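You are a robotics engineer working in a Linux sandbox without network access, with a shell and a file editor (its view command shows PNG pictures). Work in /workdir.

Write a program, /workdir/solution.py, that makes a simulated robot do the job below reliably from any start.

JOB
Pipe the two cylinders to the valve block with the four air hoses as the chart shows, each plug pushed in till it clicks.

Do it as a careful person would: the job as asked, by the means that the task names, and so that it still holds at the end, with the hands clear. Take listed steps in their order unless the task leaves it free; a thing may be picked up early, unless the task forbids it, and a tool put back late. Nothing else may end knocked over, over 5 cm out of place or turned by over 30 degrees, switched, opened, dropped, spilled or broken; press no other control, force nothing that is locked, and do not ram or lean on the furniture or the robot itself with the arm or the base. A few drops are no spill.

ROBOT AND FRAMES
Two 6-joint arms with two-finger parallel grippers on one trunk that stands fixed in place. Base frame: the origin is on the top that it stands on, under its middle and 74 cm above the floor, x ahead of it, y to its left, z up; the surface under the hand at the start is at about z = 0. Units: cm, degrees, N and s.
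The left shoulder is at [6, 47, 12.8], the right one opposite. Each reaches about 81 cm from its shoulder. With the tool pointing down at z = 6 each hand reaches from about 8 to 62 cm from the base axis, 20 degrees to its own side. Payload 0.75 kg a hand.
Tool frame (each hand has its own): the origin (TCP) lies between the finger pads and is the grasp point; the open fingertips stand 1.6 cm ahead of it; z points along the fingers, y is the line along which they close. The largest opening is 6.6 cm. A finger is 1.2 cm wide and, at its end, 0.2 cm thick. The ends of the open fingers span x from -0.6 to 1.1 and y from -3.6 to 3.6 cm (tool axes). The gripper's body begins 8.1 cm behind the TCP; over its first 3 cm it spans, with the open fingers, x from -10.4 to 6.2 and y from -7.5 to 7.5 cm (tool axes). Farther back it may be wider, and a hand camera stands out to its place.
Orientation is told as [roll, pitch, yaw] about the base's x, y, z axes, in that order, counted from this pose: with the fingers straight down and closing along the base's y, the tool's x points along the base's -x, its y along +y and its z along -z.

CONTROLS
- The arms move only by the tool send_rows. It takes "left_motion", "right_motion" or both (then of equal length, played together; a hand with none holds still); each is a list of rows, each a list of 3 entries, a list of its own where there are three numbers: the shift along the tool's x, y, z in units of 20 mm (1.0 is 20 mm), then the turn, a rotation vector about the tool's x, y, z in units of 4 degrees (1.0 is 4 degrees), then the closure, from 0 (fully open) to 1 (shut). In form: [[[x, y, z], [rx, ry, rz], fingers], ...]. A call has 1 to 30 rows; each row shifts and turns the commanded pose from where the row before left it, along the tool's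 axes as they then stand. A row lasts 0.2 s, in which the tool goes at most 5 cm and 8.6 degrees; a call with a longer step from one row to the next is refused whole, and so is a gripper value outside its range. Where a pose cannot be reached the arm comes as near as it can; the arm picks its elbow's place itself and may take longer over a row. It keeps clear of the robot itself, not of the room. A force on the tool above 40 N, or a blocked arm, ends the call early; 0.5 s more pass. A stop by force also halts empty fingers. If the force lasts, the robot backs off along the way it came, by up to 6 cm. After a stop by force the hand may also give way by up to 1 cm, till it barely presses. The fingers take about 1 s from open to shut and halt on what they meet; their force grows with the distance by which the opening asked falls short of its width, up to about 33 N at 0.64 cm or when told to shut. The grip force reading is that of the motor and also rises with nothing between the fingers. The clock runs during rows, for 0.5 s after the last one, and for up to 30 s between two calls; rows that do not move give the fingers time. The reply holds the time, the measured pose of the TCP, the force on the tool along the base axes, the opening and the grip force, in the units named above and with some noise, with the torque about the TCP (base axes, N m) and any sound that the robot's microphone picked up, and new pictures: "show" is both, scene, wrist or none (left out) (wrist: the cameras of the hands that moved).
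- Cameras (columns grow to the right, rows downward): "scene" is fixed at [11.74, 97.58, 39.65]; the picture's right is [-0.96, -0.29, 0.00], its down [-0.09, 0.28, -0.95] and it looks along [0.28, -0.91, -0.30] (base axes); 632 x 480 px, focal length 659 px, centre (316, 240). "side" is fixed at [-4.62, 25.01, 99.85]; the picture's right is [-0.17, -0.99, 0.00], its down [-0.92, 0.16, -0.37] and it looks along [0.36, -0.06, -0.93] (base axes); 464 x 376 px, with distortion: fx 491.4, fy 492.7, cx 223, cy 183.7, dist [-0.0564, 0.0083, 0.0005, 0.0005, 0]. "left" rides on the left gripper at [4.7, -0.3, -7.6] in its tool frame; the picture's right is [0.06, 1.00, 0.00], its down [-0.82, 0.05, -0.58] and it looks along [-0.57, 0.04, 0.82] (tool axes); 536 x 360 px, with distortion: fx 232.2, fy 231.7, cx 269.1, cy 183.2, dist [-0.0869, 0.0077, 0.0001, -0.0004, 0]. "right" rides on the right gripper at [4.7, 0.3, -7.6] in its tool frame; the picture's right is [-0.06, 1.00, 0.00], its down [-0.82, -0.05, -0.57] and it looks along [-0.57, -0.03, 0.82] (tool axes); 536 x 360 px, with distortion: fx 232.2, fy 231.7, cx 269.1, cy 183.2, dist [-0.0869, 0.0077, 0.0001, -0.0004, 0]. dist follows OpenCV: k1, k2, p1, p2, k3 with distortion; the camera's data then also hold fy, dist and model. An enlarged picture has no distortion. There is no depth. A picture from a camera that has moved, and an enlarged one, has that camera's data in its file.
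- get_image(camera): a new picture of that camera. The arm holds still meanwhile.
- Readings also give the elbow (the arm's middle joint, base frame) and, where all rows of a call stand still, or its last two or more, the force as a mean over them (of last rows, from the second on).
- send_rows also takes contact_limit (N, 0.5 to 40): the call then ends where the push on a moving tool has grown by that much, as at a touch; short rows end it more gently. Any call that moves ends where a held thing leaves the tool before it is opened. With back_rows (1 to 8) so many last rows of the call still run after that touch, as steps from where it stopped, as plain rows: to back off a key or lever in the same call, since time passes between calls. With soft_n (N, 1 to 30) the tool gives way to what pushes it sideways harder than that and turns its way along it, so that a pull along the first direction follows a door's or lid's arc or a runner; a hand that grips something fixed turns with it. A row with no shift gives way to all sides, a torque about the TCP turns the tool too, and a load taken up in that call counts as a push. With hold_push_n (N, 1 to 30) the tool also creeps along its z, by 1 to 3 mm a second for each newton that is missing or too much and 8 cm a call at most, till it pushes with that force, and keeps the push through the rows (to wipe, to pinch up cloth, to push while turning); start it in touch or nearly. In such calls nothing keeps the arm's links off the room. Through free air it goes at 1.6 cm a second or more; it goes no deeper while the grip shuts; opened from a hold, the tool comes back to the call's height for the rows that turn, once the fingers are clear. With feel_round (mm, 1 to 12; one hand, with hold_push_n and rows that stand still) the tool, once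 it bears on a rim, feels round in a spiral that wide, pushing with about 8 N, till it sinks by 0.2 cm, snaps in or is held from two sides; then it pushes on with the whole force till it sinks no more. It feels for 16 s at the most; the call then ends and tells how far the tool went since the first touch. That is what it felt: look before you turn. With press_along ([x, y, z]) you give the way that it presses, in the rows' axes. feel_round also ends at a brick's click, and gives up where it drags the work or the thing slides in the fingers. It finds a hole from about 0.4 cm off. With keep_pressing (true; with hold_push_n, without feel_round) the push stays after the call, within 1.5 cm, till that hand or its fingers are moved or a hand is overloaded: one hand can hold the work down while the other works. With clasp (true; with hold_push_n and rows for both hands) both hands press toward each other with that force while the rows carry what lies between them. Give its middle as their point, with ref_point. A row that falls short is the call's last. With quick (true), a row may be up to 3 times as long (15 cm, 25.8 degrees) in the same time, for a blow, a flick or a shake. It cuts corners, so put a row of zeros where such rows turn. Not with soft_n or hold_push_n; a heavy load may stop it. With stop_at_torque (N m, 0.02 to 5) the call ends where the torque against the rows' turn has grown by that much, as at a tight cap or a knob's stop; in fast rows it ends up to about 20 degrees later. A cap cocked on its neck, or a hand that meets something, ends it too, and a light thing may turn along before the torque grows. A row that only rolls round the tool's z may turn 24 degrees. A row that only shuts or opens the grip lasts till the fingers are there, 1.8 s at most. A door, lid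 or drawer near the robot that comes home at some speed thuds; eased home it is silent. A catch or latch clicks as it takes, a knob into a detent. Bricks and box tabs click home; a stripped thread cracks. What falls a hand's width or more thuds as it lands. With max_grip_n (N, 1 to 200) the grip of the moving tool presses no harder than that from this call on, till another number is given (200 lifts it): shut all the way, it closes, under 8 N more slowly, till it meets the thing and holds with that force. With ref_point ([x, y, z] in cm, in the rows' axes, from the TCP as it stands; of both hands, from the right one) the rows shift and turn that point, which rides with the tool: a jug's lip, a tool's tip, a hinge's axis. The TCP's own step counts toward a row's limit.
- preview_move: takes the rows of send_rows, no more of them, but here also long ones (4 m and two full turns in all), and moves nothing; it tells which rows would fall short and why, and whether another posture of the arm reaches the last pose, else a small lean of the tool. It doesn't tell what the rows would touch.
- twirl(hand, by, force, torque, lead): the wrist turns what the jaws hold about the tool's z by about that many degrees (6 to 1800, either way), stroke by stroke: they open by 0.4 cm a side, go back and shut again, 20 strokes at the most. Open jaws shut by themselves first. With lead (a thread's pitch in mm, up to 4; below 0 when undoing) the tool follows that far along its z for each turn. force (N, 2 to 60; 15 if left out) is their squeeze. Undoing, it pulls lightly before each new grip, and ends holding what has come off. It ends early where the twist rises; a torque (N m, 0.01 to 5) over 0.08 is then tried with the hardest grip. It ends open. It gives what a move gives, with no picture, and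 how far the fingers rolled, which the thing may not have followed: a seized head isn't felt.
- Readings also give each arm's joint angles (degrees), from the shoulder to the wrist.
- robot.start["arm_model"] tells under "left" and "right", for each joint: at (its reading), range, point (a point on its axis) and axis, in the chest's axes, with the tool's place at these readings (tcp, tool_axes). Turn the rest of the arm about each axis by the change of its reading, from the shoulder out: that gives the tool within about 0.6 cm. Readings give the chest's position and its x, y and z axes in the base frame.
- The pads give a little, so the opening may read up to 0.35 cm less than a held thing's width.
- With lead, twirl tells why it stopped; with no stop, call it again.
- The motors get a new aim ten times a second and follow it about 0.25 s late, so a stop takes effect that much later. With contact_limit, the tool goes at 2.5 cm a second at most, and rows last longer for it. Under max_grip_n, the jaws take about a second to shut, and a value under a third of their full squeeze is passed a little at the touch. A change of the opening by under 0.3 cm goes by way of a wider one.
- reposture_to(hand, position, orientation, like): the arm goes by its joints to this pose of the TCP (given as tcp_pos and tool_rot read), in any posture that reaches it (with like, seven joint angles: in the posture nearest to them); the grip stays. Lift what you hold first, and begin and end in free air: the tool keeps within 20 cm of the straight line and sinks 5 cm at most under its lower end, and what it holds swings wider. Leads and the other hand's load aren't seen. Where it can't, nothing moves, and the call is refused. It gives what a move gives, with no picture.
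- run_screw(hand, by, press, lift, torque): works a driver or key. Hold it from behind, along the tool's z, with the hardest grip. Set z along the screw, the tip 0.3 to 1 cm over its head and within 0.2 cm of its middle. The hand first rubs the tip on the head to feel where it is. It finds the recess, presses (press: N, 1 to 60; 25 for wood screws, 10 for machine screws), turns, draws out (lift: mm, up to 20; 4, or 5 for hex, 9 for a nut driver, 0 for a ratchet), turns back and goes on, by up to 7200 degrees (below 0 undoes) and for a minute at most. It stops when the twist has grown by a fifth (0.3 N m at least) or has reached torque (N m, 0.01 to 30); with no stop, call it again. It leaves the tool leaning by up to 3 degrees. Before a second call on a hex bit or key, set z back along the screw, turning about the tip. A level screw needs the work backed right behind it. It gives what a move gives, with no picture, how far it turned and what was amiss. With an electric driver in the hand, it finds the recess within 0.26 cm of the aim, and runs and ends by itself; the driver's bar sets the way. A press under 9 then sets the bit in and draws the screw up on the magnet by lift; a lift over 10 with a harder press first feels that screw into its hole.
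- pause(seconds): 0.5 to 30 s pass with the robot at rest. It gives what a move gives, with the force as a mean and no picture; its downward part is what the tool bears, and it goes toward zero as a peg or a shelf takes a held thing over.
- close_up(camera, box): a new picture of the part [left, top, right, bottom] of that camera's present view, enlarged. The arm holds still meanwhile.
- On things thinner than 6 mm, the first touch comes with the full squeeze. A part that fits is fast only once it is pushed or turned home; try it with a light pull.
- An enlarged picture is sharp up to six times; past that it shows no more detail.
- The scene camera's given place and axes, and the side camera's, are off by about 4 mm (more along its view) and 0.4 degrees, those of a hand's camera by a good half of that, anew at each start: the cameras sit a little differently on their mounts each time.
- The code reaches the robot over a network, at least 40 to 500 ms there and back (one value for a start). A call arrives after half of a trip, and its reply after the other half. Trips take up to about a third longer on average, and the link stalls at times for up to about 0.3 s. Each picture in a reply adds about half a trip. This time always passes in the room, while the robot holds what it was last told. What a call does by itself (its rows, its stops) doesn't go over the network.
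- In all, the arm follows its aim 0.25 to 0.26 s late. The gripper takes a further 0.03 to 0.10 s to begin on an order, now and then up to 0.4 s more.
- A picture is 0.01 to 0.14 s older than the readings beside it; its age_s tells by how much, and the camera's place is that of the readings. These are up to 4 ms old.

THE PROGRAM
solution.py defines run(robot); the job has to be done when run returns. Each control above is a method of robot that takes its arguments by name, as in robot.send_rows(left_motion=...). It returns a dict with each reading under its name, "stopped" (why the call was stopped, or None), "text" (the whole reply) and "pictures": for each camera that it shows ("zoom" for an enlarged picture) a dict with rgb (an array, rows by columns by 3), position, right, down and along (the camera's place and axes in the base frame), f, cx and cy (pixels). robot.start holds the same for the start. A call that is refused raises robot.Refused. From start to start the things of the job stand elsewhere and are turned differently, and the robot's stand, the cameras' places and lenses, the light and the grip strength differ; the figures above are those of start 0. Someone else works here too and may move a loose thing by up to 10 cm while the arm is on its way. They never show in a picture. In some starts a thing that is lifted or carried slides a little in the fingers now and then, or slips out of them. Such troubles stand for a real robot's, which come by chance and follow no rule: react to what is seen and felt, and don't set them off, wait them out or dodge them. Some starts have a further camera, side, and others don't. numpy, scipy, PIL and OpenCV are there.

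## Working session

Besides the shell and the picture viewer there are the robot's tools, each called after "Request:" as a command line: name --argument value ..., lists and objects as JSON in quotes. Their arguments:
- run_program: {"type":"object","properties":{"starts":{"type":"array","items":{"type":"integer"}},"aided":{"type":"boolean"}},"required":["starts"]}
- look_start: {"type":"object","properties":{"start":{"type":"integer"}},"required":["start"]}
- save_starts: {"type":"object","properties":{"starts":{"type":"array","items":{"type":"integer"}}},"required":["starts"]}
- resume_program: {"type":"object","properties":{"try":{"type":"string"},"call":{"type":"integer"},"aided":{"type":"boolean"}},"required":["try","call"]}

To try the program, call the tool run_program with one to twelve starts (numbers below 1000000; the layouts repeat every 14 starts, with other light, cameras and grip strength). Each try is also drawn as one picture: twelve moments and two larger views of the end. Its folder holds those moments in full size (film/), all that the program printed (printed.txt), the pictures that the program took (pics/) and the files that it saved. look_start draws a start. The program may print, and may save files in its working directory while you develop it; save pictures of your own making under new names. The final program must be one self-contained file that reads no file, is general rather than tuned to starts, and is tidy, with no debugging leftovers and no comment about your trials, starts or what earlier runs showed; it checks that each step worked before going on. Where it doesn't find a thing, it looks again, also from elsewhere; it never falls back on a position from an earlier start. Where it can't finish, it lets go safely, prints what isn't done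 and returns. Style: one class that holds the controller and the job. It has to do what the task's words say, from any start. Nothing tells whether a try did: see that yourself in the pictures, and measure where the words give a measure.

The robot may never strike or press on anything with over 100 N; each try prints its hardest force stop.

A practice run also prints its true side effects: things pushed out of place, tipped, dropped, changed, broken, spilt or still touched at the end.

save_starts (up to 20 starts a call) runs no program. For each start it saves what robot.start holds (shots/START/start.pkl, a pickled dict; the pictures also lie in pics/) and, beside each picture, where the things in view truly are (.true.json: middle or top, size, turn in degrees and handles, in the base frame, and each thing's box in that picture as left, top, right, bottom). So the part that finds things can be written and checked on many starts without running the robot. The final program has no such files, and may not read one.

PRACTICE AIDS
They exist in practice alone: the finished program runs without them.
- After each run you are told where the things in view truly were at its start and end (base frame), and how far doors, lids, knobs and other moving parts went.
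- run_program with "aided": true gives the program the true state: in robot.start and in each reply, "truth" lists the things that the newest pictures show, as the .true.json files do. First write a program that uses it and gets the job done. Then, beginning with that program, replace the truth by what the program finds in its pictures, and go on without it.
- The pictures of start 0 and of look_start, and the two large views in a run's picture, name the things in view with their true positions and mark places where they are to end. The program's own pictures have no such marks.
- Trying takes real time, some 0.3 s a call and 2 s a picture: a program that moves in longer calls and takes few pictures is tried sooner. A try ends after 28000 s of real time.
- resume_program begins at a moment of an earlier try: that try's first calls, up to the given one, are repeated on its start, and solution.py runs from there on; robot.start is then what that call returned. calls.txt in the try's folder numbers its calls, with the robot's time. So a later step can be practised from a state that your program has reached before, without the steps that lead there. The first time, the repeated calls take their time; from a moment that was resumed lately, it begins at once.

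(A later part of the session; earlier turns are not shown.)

View /workdir/v/a.png

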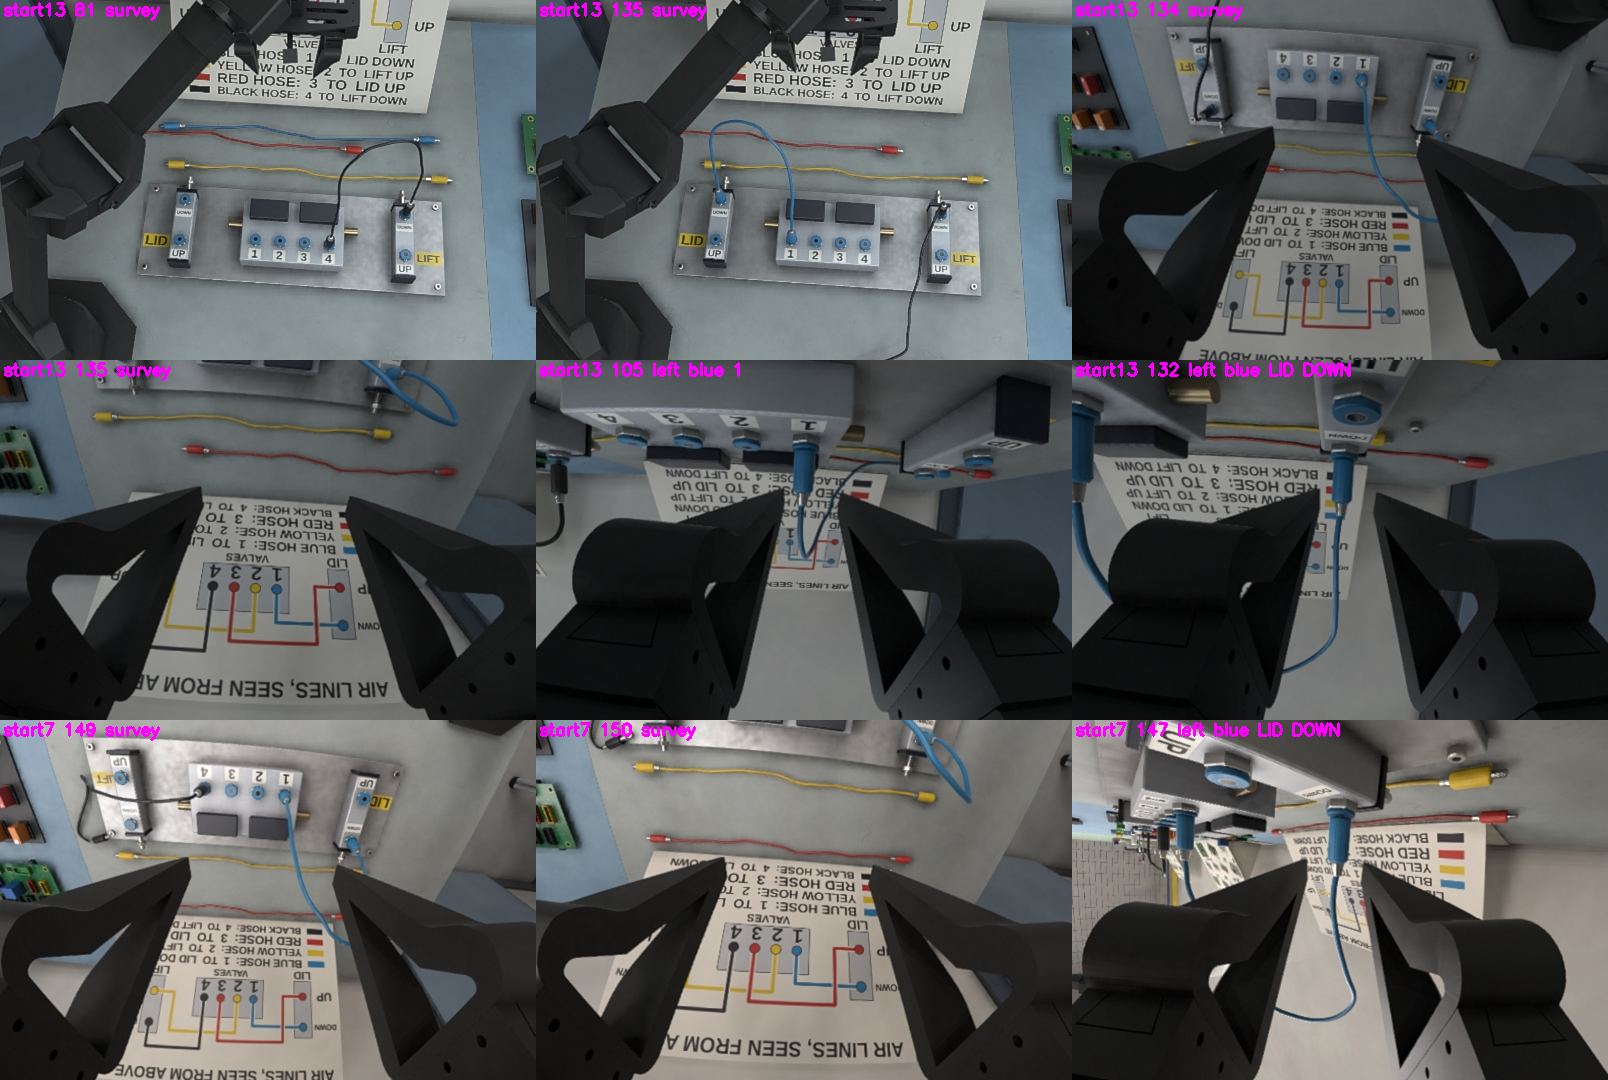

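```bash
cd /workdir; ls; ls dev runs; cat solution.py; cat dev/lib.py dev/ctl.py
```

```text
dev
pics
runs
shots
solution.py
start0
v
dev:
__pycache__
a.py
aided.py
ctl.py
lib.py
mont.py
plan.py
show.py
tag.py

runs:
002_start0
003_start7
004_start7
005_start7
006_start7
007_start13
007_start7
import sys; sys.path.insert(0,'/workdir/dev')
from aided import *
def run(robot):
    c=A(robot)
    try: c.run()
    finally: c.save()
import numpy as np, cv2, pickle, json, glob
from scipy.spatial.transform import Rotation as Rot
from scipy.optimize import least_squares
np.set_printoptions(precision=2,suppress=True,linewidth=160)
R0=np.diag([-1.,1,-1])
def rmat(rpy): return Rot.from_euler('xyz',rpy,degrees=True).as_matrix()@R0
def rpy(R): return Rot.from_matrix(R@R0).as_euler('xyz',degrees=True)
def rv(v): return Rot.from_rotvec(v).as_matrix()
def unit(v): v=np.asarray(v,float); return v/np.linalg.norm(v)
class Cam:
    def __init__(s,p):
        s.rgb=p.get('rgb'); s.t=np.array(p['position'],float)
        M=np.array([p['right'],p['down'],p['along']],float).T
        u,_,vt=np.linalg.svd(M); s.R=u@vt
        s.f=np.array([p['f'],p.get('fy',p['f'])]); s.c=np.array([p['cx'],p['cy']],float)
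        s.d=np.array(p.get('dist',[0]*5),float)
    def dist(s,n):
        x,y=n[...,0],n[...,1]; r=x*x+y*y; k1,k2,p1,p2,k3=s.d
        g=1+r*(k1+r*(k2+r*k3))
        return np.stack([x*g+2*p1*x*y+p2*(r+2*x*x),y*g+p1*(r+2*y*y)+2*p2*x*y],-1)
    def proj(s,P,R=None,t=None):
        q=(np.asarray(P,float)-(s.t if t is None else t))@(s.R if R is None else R)
        return s.dist(q[...,:2]/q[...,2:])*s.f+s.c
    def ray(s,uv):
        m=(np.asarray(uv,float)-s.c)/s.f; n=m.copy()
        for _ in range(15): n=n+(m-s.dist(n))
        d=np.concatenate([n,np.ones(n.shape[:-1]+(1,))],-1)@s.R.T
        return d/np.linalg.norm(d,axis=-1,keepdims=True)
    def onz(s,uv,z):
        d=s.ray(uv); return s.t+d*((z-s.t[2])/d[...,2:])
def loadpic(path):
    p=json.load(open(path+'.json')); p['rgb']=cv2.imread(path+'.png')[:,:,::-1].copy(); return p
def load(s): return pickle.load(open(f'/workdir/shots/{s}/start.pkl','rb'))
def mont(ims,cols,path):
    h=max(i.shape[0] for i in ims); w=max(i.shape[1] for i in ims)
    rows=(len(ims)+cols-1)//cols
    M=np.zeros((rows*h,cols*w,3),np.uint8)
    for k,i in enumerate(ims):
        if i.ndim==2: i=np.dstack([i]*3)
        M[k//cols*h:k//cols*h+i.shape[0],k%cols*w:k%cols*w+i.shape[1]]=i
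    cv2.imwrite(path,M[:,:,::-1])
def ortho(c,z,x0=10,x1=60,y0=-25,y1=55,s=8):
    X,Y=np.meshgrid(np.arange(x1,x0,-1/s),np.arange(y1,y0,-1/s),indexing='ij')
    uv=c.proj(np.stack([X,Y,np.full_like(X,z)],-1)).astype(np.float32)
    return cv2.remap(c.rgb,uv[...,0],uv[...,1],cv2.INTER_LINEAR)
from lib import *
def rx(a): a=np.radians(a);c,s=np.cos(a),np.sin(a);return np.array([[1,0,0],[0,c,-s],[0,s,c]])
def ry(a): a=np.radians(a);c,s=np.cos(a),np.sin(a);return np.array([[c,0,s],[0,1,0],[-s,0,c]])
def rz(a): a=np.radians(a);c,s=np.cos(a),np.sin(a);return np.array([[c,-s,0],[s,c,0],[0,0,1]])
RT=np.array([[0,0,1.],[0,1,0],[-1,0,0]])
SG={'left':-1,'right':1}
L1,L2,L3,OFF=30.585,30.0,19.97,11.227
LO=np.array([-175,-104,2,-175,-105,-175.]);HI=np.array([175,70,178,175,126,175.])
def sh(h): return np.array([6,-47*SG[h],12.8])
def fk(h,q,full=False):
    s=SG[h];A=rz(s*q[0]); e=sh(h)+A@ry(q[1]+OFF)@[0,0,L1]
    B=A@ry(q[1]+q[2]-90); w=e+B[:,0]*L2
    R=B@rx(s*q[3])@ry(q[4])@rx(s*q[5])@RT
    return (w+R[:,2]*L3,R,e,w) if full else (w+R[:,2]*L3,R)
def ik(h,p,R):
    s=SG[h];w=np.array(p)-R[:,2]*L3-sh(h); D=np.linalg.norm(w)
    if D>L1+L2-.05: return []
    psi=np.degrees(np.arctan2(w[1],w[0])); el=np.degrees(np.arctan2(w[2],np.hypot(w[0],w[1])))
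    a=np.degrees(np.arccos((L1*L1+D*D-L2*L2)/(2*L1*D))); b=np.degrees(np.arccos((L2*L2+D*D-L1*L1)/(2*L2*D)))
    q2=90-el-a-OFF; pit=b-el; q3=pit+90-q2
    M=(rz(psi)@ry(pit)).T@R@RT.T
    out=[]
    for g in(1,-1):
        q5=g*np.arccos(np.clip(M[0,0],-1,1)); q4=np.arctan2(g*M[1,0],-g*M[2,0]); q6=np.arctan2(g*M[0,1],g*M[0,2])
        q=np.array([s*psi,q2,q3,s*np.degrees(q4),np.degrees(q5),s*np.degrees(q6)])
        if (q>LO).all() and (q<HI).all(): out.append(q)
    return out
def toolR(a,alpha,y=None,sgn=1):
    "tool axes with plug axis a at alpha from tool z, toward sgn*x; y closing direction"
    a=unit(a); y=unit(y-a*(np.dot(y,a))); n=np.cross(y,a)
    al=np.radians(alpha)*sgn
    return np.array([a*np.sin(al)+n*np.cos(al),y,a*np.cos(al)-n*np.sin(al)]).T
def pickR(a,alpha,sgn=1): return toolR(a,alpha,sgn*np.cross([0,0,-1],a),sgn)
def insR(head,alpha,sgn=1):
    d=np.array([np.cos(np.radians(head)),np.sin(np.radians(head)),0])
    return toolR([0,0,-1],alpha,sgn*np.cross(d,[0,0,-1]),sgn)
class C:
    def __init__(s,robot):
        s.r=robot;s.o=robot.start;s.log=[];s.g={h:1-s.o[h+'_gripper_width']/6.6 if s.o[h+'_gripper_force']<3 else 1 for h in SG}
        s.g={h:max(0,v) for h,v in s.g.items()}
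        s.truth=s.o.get('truth')
    def pose(s,h): return np.array(s.o[h+'_tcp_pos']),rmat(s.o[h+'_tool_rot'])
    def q(s,h): return np.array(s.o[h+'_joint angles'])[[0,1,3,4,5,6]]
    def call(s,name,h=None,tag='',**k):
        o=getattr(s.r,name)(**k); o['tag']=tag;o['call']=name; s.log.append(o)
        if 'left_tcp_pos' in o: s.o=o
        if o.get('truth'): s.truth=o['truth']
        if h: print(len(s.log),tag,o['time'],h,o[h+'_tcp_pos'],o[h+'_tool_rot'],'F',o[h+'_ft_force'],'w',o[h+'_gripper_width'],o[h+'_gripper_force'],o['stopped'] or '',o.get('sound',''))
        return o
    def follow(s,h,poses,**k):
        p,R=s.pose(h);rows=[]
        for P,Q in poses:
            rows.append([list(R.T@(P-p)/2),list(np.degrees(Rot.from_matrix(R.T@Q).as_rotvec())/4),s.g[h]]);p,R=P,Q
        show=k.pop('show',None)
        for i in range(0,len(rows),30):
            kk=dict(k)
            if show and i+30>=len(rows): kk['show']=show
            o=s.call('send_rows',h,**{h+'_motion':rows[i:i+30]},**kk)
            if o['stopped']: break
        return o
    def line(s,h,p,R=None,step=3,**k):
        p0,Ra=s.pose(h);p=np.array(p,float);R=Ra if R is None else R
        v=Rot.from_matrix(Ra.T@R).as_rotvec()
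        n=int(max(1,np.ceil(np.linalg.norm(p-p0)/step),np.ceil(np.degrees(np.linalg.norm(v))/6)))
        return s.follow(h,[(p0+(p-p0)*(i+1)/n,Ra@rv(v*(i+1)/n)) for i in range(n)],**k)
    def shift(s,h,d,**k): return s.line(h,s.pose(h)[0]+d,**k)
    def joint(s,h,p,R,**k):
        q0=s.q(h);q1=min(ik(h,p,R),key=lambda q:abs(q-q0).sum());print('   q',q1)
        p0=s.pose(h)[0];p=np.array(p,float)
        for n in range(1,200):
            P=[(p0+(p-p0)*i/n,fk(h,q0+(q1-q0)*i/n)[1]) for i in range(n+1)]
            if all(np.linalg.norm(a[0]-b[0])<3.5 and Rot.from_matrix(a[1].T@b[1]).magnitude()<np.radians(7) for a,b in zip(P,P[1:])): break
        return s.follow(h,P[1:],**k)
    def repo(s,h,q,**k):
        p,R=fk(h,q)
        return s.call('reposture_to',h,hand=h,position=list(map(float,p)),orientation=list(map(float,rpy(R))),like=[float(v) for v in (q[0],q[1],0,q[2],q[3],q[4],q[5])],**k)
    def txt(s): print('     ',[l for l in s.log[-1]['text'].split('\n') if not l.startswith(('right','chest','time','left_tcp','left_tool','left_grip','left_ft','left_elb','left joints'))])
    def grip(s,h,g,n=1,**k):
        s.g[h]=g; return s.call('send_rows',h,**{h+'_motion':[[[0,0,0],[0,0,0],g]]*n},**k)
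    def zoom(s,cam,box,tag=''): return s.call('close_up',camera=cam,box=[int(b) for b in box],tag=tag)['pictures']['zoom']
    def pic(s,cam,tag=''): return s.call('get_image',camera=cam,tag=tag)['pictures'][cam]
    def zoomat(s,cam,P,w,tag=''):
        c=Cam(load(s.start)['pictures'][cam]);u,v=c.proj(P);r=w/2*c.f[0]/np.linalg.norm(P-c.t)
        return s.zoom(cam,[u-r,v-r*.76,u+r,v+r*.76],tag)
    def plugs(s,col): return [t for t in s.truth if t['name']==col+' hose plug']
    def save(s): pickle.dump(s.log,open('log.pkl','wb'))
if __name__=='__main__':
    for o in pickle.load(open('/workdir/runs/002_start0/log.pkl','rb'))[::4]:
        for h in SG:
            if h+'_tcp_pos' not in o: continue
            q=np.array(o[h+'_joint angles'])[[0,1,3,4,5,6]];p,R,e,w=fk(h,q,True)
            print(h,p-o[h+'_tcp_pos'],rpy(R)-o[h+'_tool_rot'],e-o[h+'_elbow'],ik(h,p,R)[0]-q)
    print(pickR([0,1,0],60),insR(0,60),rpy(insR(0,60)),ik('left',[39,42,1],pickR([0,1,0],60)),ik('left',[23,15,7],insR(0,60)),ik('left',[37,0,1],pickR([0,-1,0],60)))
    o=pickle.load(open('/workdir/runs/002_start0/log.pkl','rb'))[-2];print({k:v for k,v in o.items() if k not in('pictures','truth')},o['truth'][:2])
```

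```bash
cd /workdir; cat dev/plan.py dev/aided.py dev/show.py dev/tag.py
```

```text
from ctl import *
PORTS={'1':(0,5.4),'2':(0,1.8),'3':(0,-1.8),'4':(0,-5.4),'LID DOWN':(5.6,16.4),'LID UP':(-.8,16.4),'LIFT DOWN':(5.6,-16.4),'LIFT UP':(-.8,-16.4)}
CHART={'black':('4','LIFT DOWN'),'blue':('1','LID DOWN'),'yellow':('2','LIFT UP'),'red':('3','LID UP')}
BOXES=np.array([[-5.3,9.7,-23,23,0,.8],[-2.8,6.3,-7.6,7.6,0,3.8],[3,6.2,-6.6,6.6,0,5],[-.9,.9,-6.3,6.3,0,4.6],[2.4,3.6,-9.8,9.8,1.6,2.8]]+
  [b for y in(-16.4,16.4) for b in([-4,7.6,y-1.6,y+1.6,0,3.9],[7.6,10.2,y-.6,y+.6,1.6,2.8],[4.7,6.5,y-.9,y+.9,0,4.6],[-1.7,.1,y-.9,y+.9,0,4.6])])
def grid(x,y,z,n): return np.array(np.meshgrid(np.linspace(*x,n[0]),np.linspace(*y,n[1]),np.linspace(*z,n[2]))).reshape(3,-1).T
BODY=np.vstack([grid((-2.2,2.4),(-7.5,7.5),(-10.8,-8.1),(3,9,2)),grid((4,6.2),(-1.2,1.2),(-9.6,-7.5),(2,2,2)),grid((-10.4,-4),(-2.3,2.3),(-12.5,-8.6),(4,3,2)),grid((-2.7,2.7),(-3,3),(-21,-13),(2,2,3))])
def fingers(w):
    P=[]
    for z,x0,x1,y0,y1 in((1.6,-.6,.6,0,.2),(.4,-.8,.95,0,.8),(-1,-1.1,1.4,.1,1.4),(-2.5,-1.4,1.9,.3,2),(-4,-1.8,2.3,.5,2.4),(-5.5,-2,2.6,.7,2.6),(-7,-1.5,1.5,.8,2.6)):
        P+=[[x,s*(w/2+y),z] for s in(-1,1) for x in(x0,x1) for y in(y0,y1)]
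    return np.array(P)
UP=np.array([0,0,1.]);GZ=1.2
class J(C):
    h='left'
    def port(s,n): return s.O+[*PORTS[n],4.6]
    def gaps(s,P,floor=True):
        B=np.vstack([BOXES]+[[x-.7,x+.7,y-.7,y+.7,4.6,9] for x,y in(PORTS[n] for n in s.done)])
        L=(P-s.O)[:,None]
        d=np.maximum(B[:,0::2]-L,L-B[:,1::2])
        g=(np.linalg.norm(np.maximum(d,0),axis=2)+np.minimum(d.max(2),0)).min(1)
        face=(s.chart[0]-P[:,0])*.891+P[:,2]*.454
        g=np.minimum(g,np.maximum.reduce([face,abs(P[:,1]-s.chart[1])-21,P[:,2]-26.5]))
        g=np.minimum(g,np.hypot(P[:,0],P[:,1])-6)
        g=np.minimum(g,np.hypot(P[:,0]-6,P[:,1]-47)-np.where(P[:,2]<10,11,7))
        return np.minimum(g,P[:,2]) if floor else g
    def room(s,p,R,w):
        F=fingers(w);return s.gaps(p+BODY@R.T).min(),s.gaps(p+F@R.T,False).min()
    def solve(s,p,R):
        Q=[q for q in ik('left',p,R) if q[4]>15 and (q>LO+6).all() and (q<HI-5).all() and q[2]>25]
        return Q[0] if Q else None
    def grasp(s,P,a):
        best=None
        for al in(60,64,56,68):
            for be in(0,8,-8,15,-15,22,-22):
                R=rv(a*np.radians(be))@pickR(a,al);p=P-a*.25-R[:,2]*GZ
                q=s.solve(p,R)
                if q is None or s.solve(p-R[:,2]*8,R) is None: continue
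                b,f=s.room(p,R,2.8)
                if b<.6 or f<.25: continue
                cost=abs(al-60)*.15+abs(be)*.08+2*max(0,2-b)+3*max(0,1-f)
                if best is None or cost<best[0]: best=(cost,p,R,al,be)
        return best
    def entry(s,n,al):
        best=None
        for hd in range(-90,61,15):
            R=insR(hd,al);p=s.port(n)+UP*1.45-R[:,2]*GZ
            q=s.solve(p,R)
            if q is None or s.solve(p+UP*9,R) is None or s.solve(p-R[:,2]*5,R) is None: continue
            b,f=s.room(p,R,2.4)
            cost=abs(hd)*.02+2*max(0,2-b)+3*max(0,.6-f)+.1*max(0,35-q[4])
            if b>.6 and f>.1 and(best is None or cost<best[0]): best=(cost,p,R,hd)
        return best
    def reach(s,q,p):
        q=q.copy()
        for _ in range(12):
            e=p-fk('left',q)[0]
            if e@e<1e-4: break
            Jm=np.array([(fk('left',q+d)[0]-p+e)/.1 for d in np.eye(6)[:3]*.1]).T
            q[:3]+=np.clip(np.linalg.solve(Jm.T@Jm+1e-4*np.eye(3),Jm.T@e),-10,10)
        return q
    def travel(s,p,R,**k):
        q0=s.q('left');q1=s.solve(p,R);p0=s.pose('left')[0];best=None
        for arch in(0,4,8,14):
            Q=[q0]
            for t in np.linspace(0,1,41)[1:]:
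                q=q0+(q1-q0)*t;Q.append(s.reach(q,p0+(p-p0)*t+UP*arch*min(1,4*t,4-4*t)))
            poses=[fk('left',q) for q in Q]
            m=min(min(s.room(*ps,3)) for ps in poses[2:-2]) if all((q>LO).all() and (q<HI).all() for q in Q) else -9
            if best is None or m>best[0]+.3: best=(m,poses,arch)
            if m>2: break
        print('   travel',round(best[0],1),best[2],q1)
        poses=best[1];out=[];last=poses[0]
        for a,b in zip(poses,poses[1:]):
            v=Rot.from_matrix(a[1].T@b[1]).as_rotvec()
            for t in(.25,.5,.75,1):
                c=(a[0]+(b[0]-a[0])*t,a[1]@rv(v*t))
                if np.linalg.norm(c[0]-last[0])>2.5 or Rot.from_matrix(last[1].T@c[1]).magnitude()>np.radians(5.5): out.append(c);last=c
        return s.follow('left',out+[(p,R)],**k)
from plan import *
class A(J):
    def ends(s,col):
        hs=[t for t in s.truth if t['name']==col+' air hose'];out=[]
        for t in s.plugs(col):
            P=np.array(t['centre'])
            if not hs or any(np.linalg.norm(P-o[0])<1 for o in out): continue
            E=np.array(hs[0]['corners']);e=E[np.linalg.norm(E-P,axis=1).argmin()]
            out.append((P,unit(P-e)))
        return out
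    def survey(s):
        s.g['left']=0
        tr=[]
        for dx in(-1,14):
            s.travel(s.O+[dx,2,30],rmat([0,0,0]),show='both' if dx>0 else 'wrist',tag='survey');tr+=[t for t in s.truth if t not in tr]
            if dx>0: s.zoom('left',[20,0,290,180],'surveyR');s.zoom('left',[246,0,516,180],'surveyL')
        s.truth=tr
    def run(s):
        h='left';s.done={}
        x=[t for t in s.truth if t['name'] in('plug-in relay',)][0]['centre'][0]-8.5
        s.O=np.array([x,15,0]);s.chart=(x+25.2,15);print('O',s.O)
        s.line('right',[25,-40,25],rmat([0,0,0]))
        for it in range(10):
            s.survey();opts=[]
            for k,(col,ports) in enumerate(CHART.items()):
                left=[n for n in ports if n not in s.done]
                E=[(P,a) for P,a in s.ends(col) if not any(np.linalg.norm(P-s.port(n)-UP*1.2)<.6 for n in s.done)]
                if left: print(col,E)
                for i,(P,a) in enumerate(E):
                    g=s.grasp(P,a) if left else None
                    if g is None: continue
                    for n in left:
                        e=s.entry(n,g[3])
                        if e is None: continue
                        cost=g[0]+e[0]+k*3-(20 if len(left)==1 else 0)
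                        if len(E)==2:
                            o=E[1-i];d=np.linalg.norm(o[0]-s.port(n));cost+=.1*abs(d-27)+(3 if s.grasp(*o) is None else 0)
                        opts.append((cost,col,P,a,g,n,e))
            if not opts: print('no options');break
            cost,col,P,a,(_,p,R,al,be),n,(_,pi,Ri,hd)=min(opts,key=lambda o:o[0])
            print('==',col,P,a,al,be,n,hd)
            s.g[h]=.57
            s.travel(p-R[:,2]*8,R)
            s.line(h,p-R[:,2]*3,R);s.line(h,p-R[:,2]*2,R,show='wrist',tag='pre '+col);s.zoom(h,[205,85,325,205],'prez '+col)
            s.line(h,p+UP*.5,R,step=1)
            s.shift(h,-UP*1.6,step=.3,contact_limit=5)
            s.grip(h,1)
            s.shift(h,-R[:,2]*9,show='wrist',tag='held '+col);print(s.ends(col))
            if not 1<s.o['left_gripper_width']<1.4: print('MISSED');continue
            s.travel(pi+UP*9,Ri)
            s.line(h,pi+UP*3.2,Ri,step=2)
            for j in range(3):
                s.pic(h,'hover '+col+' '+n)
                if j!=1: s.zoom(h,[205,45,325,215],'hoverz '+col+' '+n)
                E=s.ends(col) or [(np.array(t['centre']),-UP) for t in s.plugs(col)]
                Pc,ac=min(E,key=lambda e:np.linalg.norm(e[0]-s.pose(h)[0]));tip=Pc+2.2*ac
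                d=s.port(n)+UP*(1.2,.8,.5)[j]-tip;print('   d',d,ac)
                s.shift(h,d,step=1)
            o=s.call('send_rows',h,left_motion=[[[0,0,0],[0,0,0],1]]*5,hold_push_n=14,feel_round=4,press_along=list(s.pose(h)[1].T@-UP),show='wrist',tag='fed '+col+' '+n);s.txt()
            s.zoom(h,[205,85,325,205],'seat '+col+' '+n)
            print(s.plugs(col))
            if 'snap' in o['text']: s.done[n]=col
            s.grip(h,.62)
            s.shift(h,-Ri[:,2]*5,show='wrist',tag='left '+col+' '+n);s.shift(h,UP*10-Ri[:,2]*2)
            if len(s.done)==8: break
        s.survey();print('DONE',s.done)
import sys,os
from lib import *
run=sorted(glob.glob('/workdir/runs/*'))[-1] if len(sys.argv)<2 or sys.argv[1]=='-' else glob.glob('/workdir/runs/'+sys.argv[1]+'*')[0]
fs=[f for f in sorted(glob.glob(run+'/pics/*.png')) if not os.path.basename(f).startswith('000')]
if len(sys.argv)>2: fs=[f for f in fs if any(os.path.basename(f).startswith(a) for a in sys.argv[2:])]
ims=[]
for f in fs:
    im=cv2.imread(f)[:,:,::-1].copy()
    if im.shape[0]>380: im=cv2.resize(im,None,fx=380/im.shape[0],fy=380/im.shape[0],interpolation=cv2.INTER_AREA)
    cv2.putText(im,os.path.basename(f)[:-4],(3,15),0,.55,(255,0,255),2);ims.append(im)
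print(run,len(ims));mont(ims,3 if len(ims)>4 else 2,'/workdir/v/a.png')
import sys,re
from lib import *
def pics(run,pat,cam=None):
    L=pickle.load(open(glob.glob(f'/workdir/runs/{run}*')[0]+'/log.pkl','rb'))
    for i,o in enumerate(L):
        if re.search(pat,o['tag']):
            for k,p in o.get('pictures',{}).items():
                if cam is None or k in cam: yield i+1,o,k,p
if __name__=='__main__':
    ims=[];a=sys.argv
    lo,hi=(map(int,a[5].split(':')) if len(a)>5 else (0,9999))
    for i,o,k,p in pics(a[1],a[2],a[3].split(',')):
        if not lo<=i<=hi: continue
        im=p['rgb'].copy()
        if k=='scene': im=im[:400,100:520].copy()
        cv2.putText(im,f"{i} {o['tag']}",(3,15),0,.55,(255,0,255),2);ims.append(im)
    mont(ims[:16],int(a[4]),'/workdir/v/a.png');print(len(ims))
```

View /workdir/start0/pics/000_scene.png

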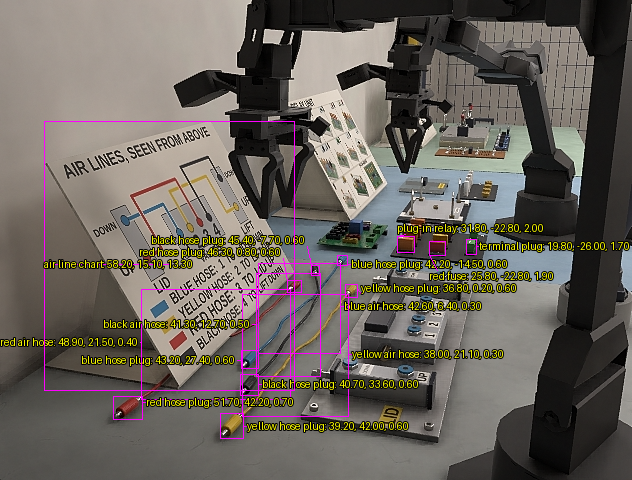

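```bash
cd /workdir; ls runs/007_start7 runs/007_start13; ls runs/007_start7/film; cat runs/007_start7/printed.txt | cut -c1-220 | grep -E "==|snap|MISSED|DONE|pop|option" ; echo; cat runs/007_start13/printed.txt | cut -c1-220 | grep -E "==|snap|MISSED|DONE|pop|option"
```

```text
runs/007_start13:
calls.txt
film
film.png
log.pkl
pics
printed.txt
solution.py

runs/007_start7:
calls.txt
film
film.png
log.pkl
pics
printed.txt
solution.py
00_0s.png
01_19s.png
02_50s.png
03_71s.png
04_94s.png
05_113s.png
06_148s.png
07_186s.png
08_232s.png
09_287s.png
10_341s.png
11_380s.png
== black [44.8 40.3  0.7] [0. 1. 0.] 60 0 4 0
== black [ 44.8 -11.3   0.7] [-0.1 -1.   0. ] 56 8 LIFT DOWN 0
== black [34.  -1.5  6. ] [-0.1  -0.05 -0.99] 60 8 LIFT DOWN 0
MISSED
== black [33.8 -1.3  6.3] [ 0.39  0.91 -0.13] 60 -22 LIFT DOWN 0
== blue [48.5 -6.   0.6] [ 0. -1.  0.] 60 8 1 0
== blue [48.8 42.9  0.7] [0.21 0.98 0.  ] 60 0 LID DOWN -45
== yellow [40.8 -5.6  0.6] [ 0. -1.  0.] 60 -15 2 0
== yellow [40.5 43.3  0.7] [-0.15  0.99  0.  ] 60 0 LIFT UP -30
== red [51.7 36.   0.6] [0. 1. 0.] 60 -22 3 0
no options
DONE {'4': 'black', '1': 'blue', 'LID DOWN': 'blue', '2': 'yellow'}

== black [40.  36.   0.7] [0. 1. 0.] 60 0 4 -15
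== black [ 39.3 -16.8   0.7] [-0.05 -1.    0.  ] 60 22 LIFT DOWN 0
MISSED
== black [ 39.9 -17.1   0.6] [ 0. -1.  0.] 56 22 LIFT DOWN 0
MISSED
== black [ 40.5 -17.    0.7] [ 0.05 -1.    0.  ] 56 22 LIFT DOWN 0
== blue [43.5 -6.   0.6] [ 0. -1.  0.] 60 8 1 0
== blue [43.3 42.7  0.7] [0.35 0.94 0.  ] 60 0 LID DOWN 0
== yellow [36.6 -7.7  0.7] [ 0.   -1.    0.05] 60 -22 2 0
MISSED
== yellow [36.5 -7.7  0.6] [ 0.05 -1.    0.  ] 60 -22 2 0
== yellow [23.7 16.7  6.4] [-0.21  0.05 -0.98] 60 -22 2 0
== red [40.7 47.7  0.7] [-0.15  0.99  0.  ] 60 0 3 0
DONE {'4': 'black', 'LIFT DOWN': 'black', '1': 'blue', 'LID DOWN': 'blue', '3': 'red'}
```

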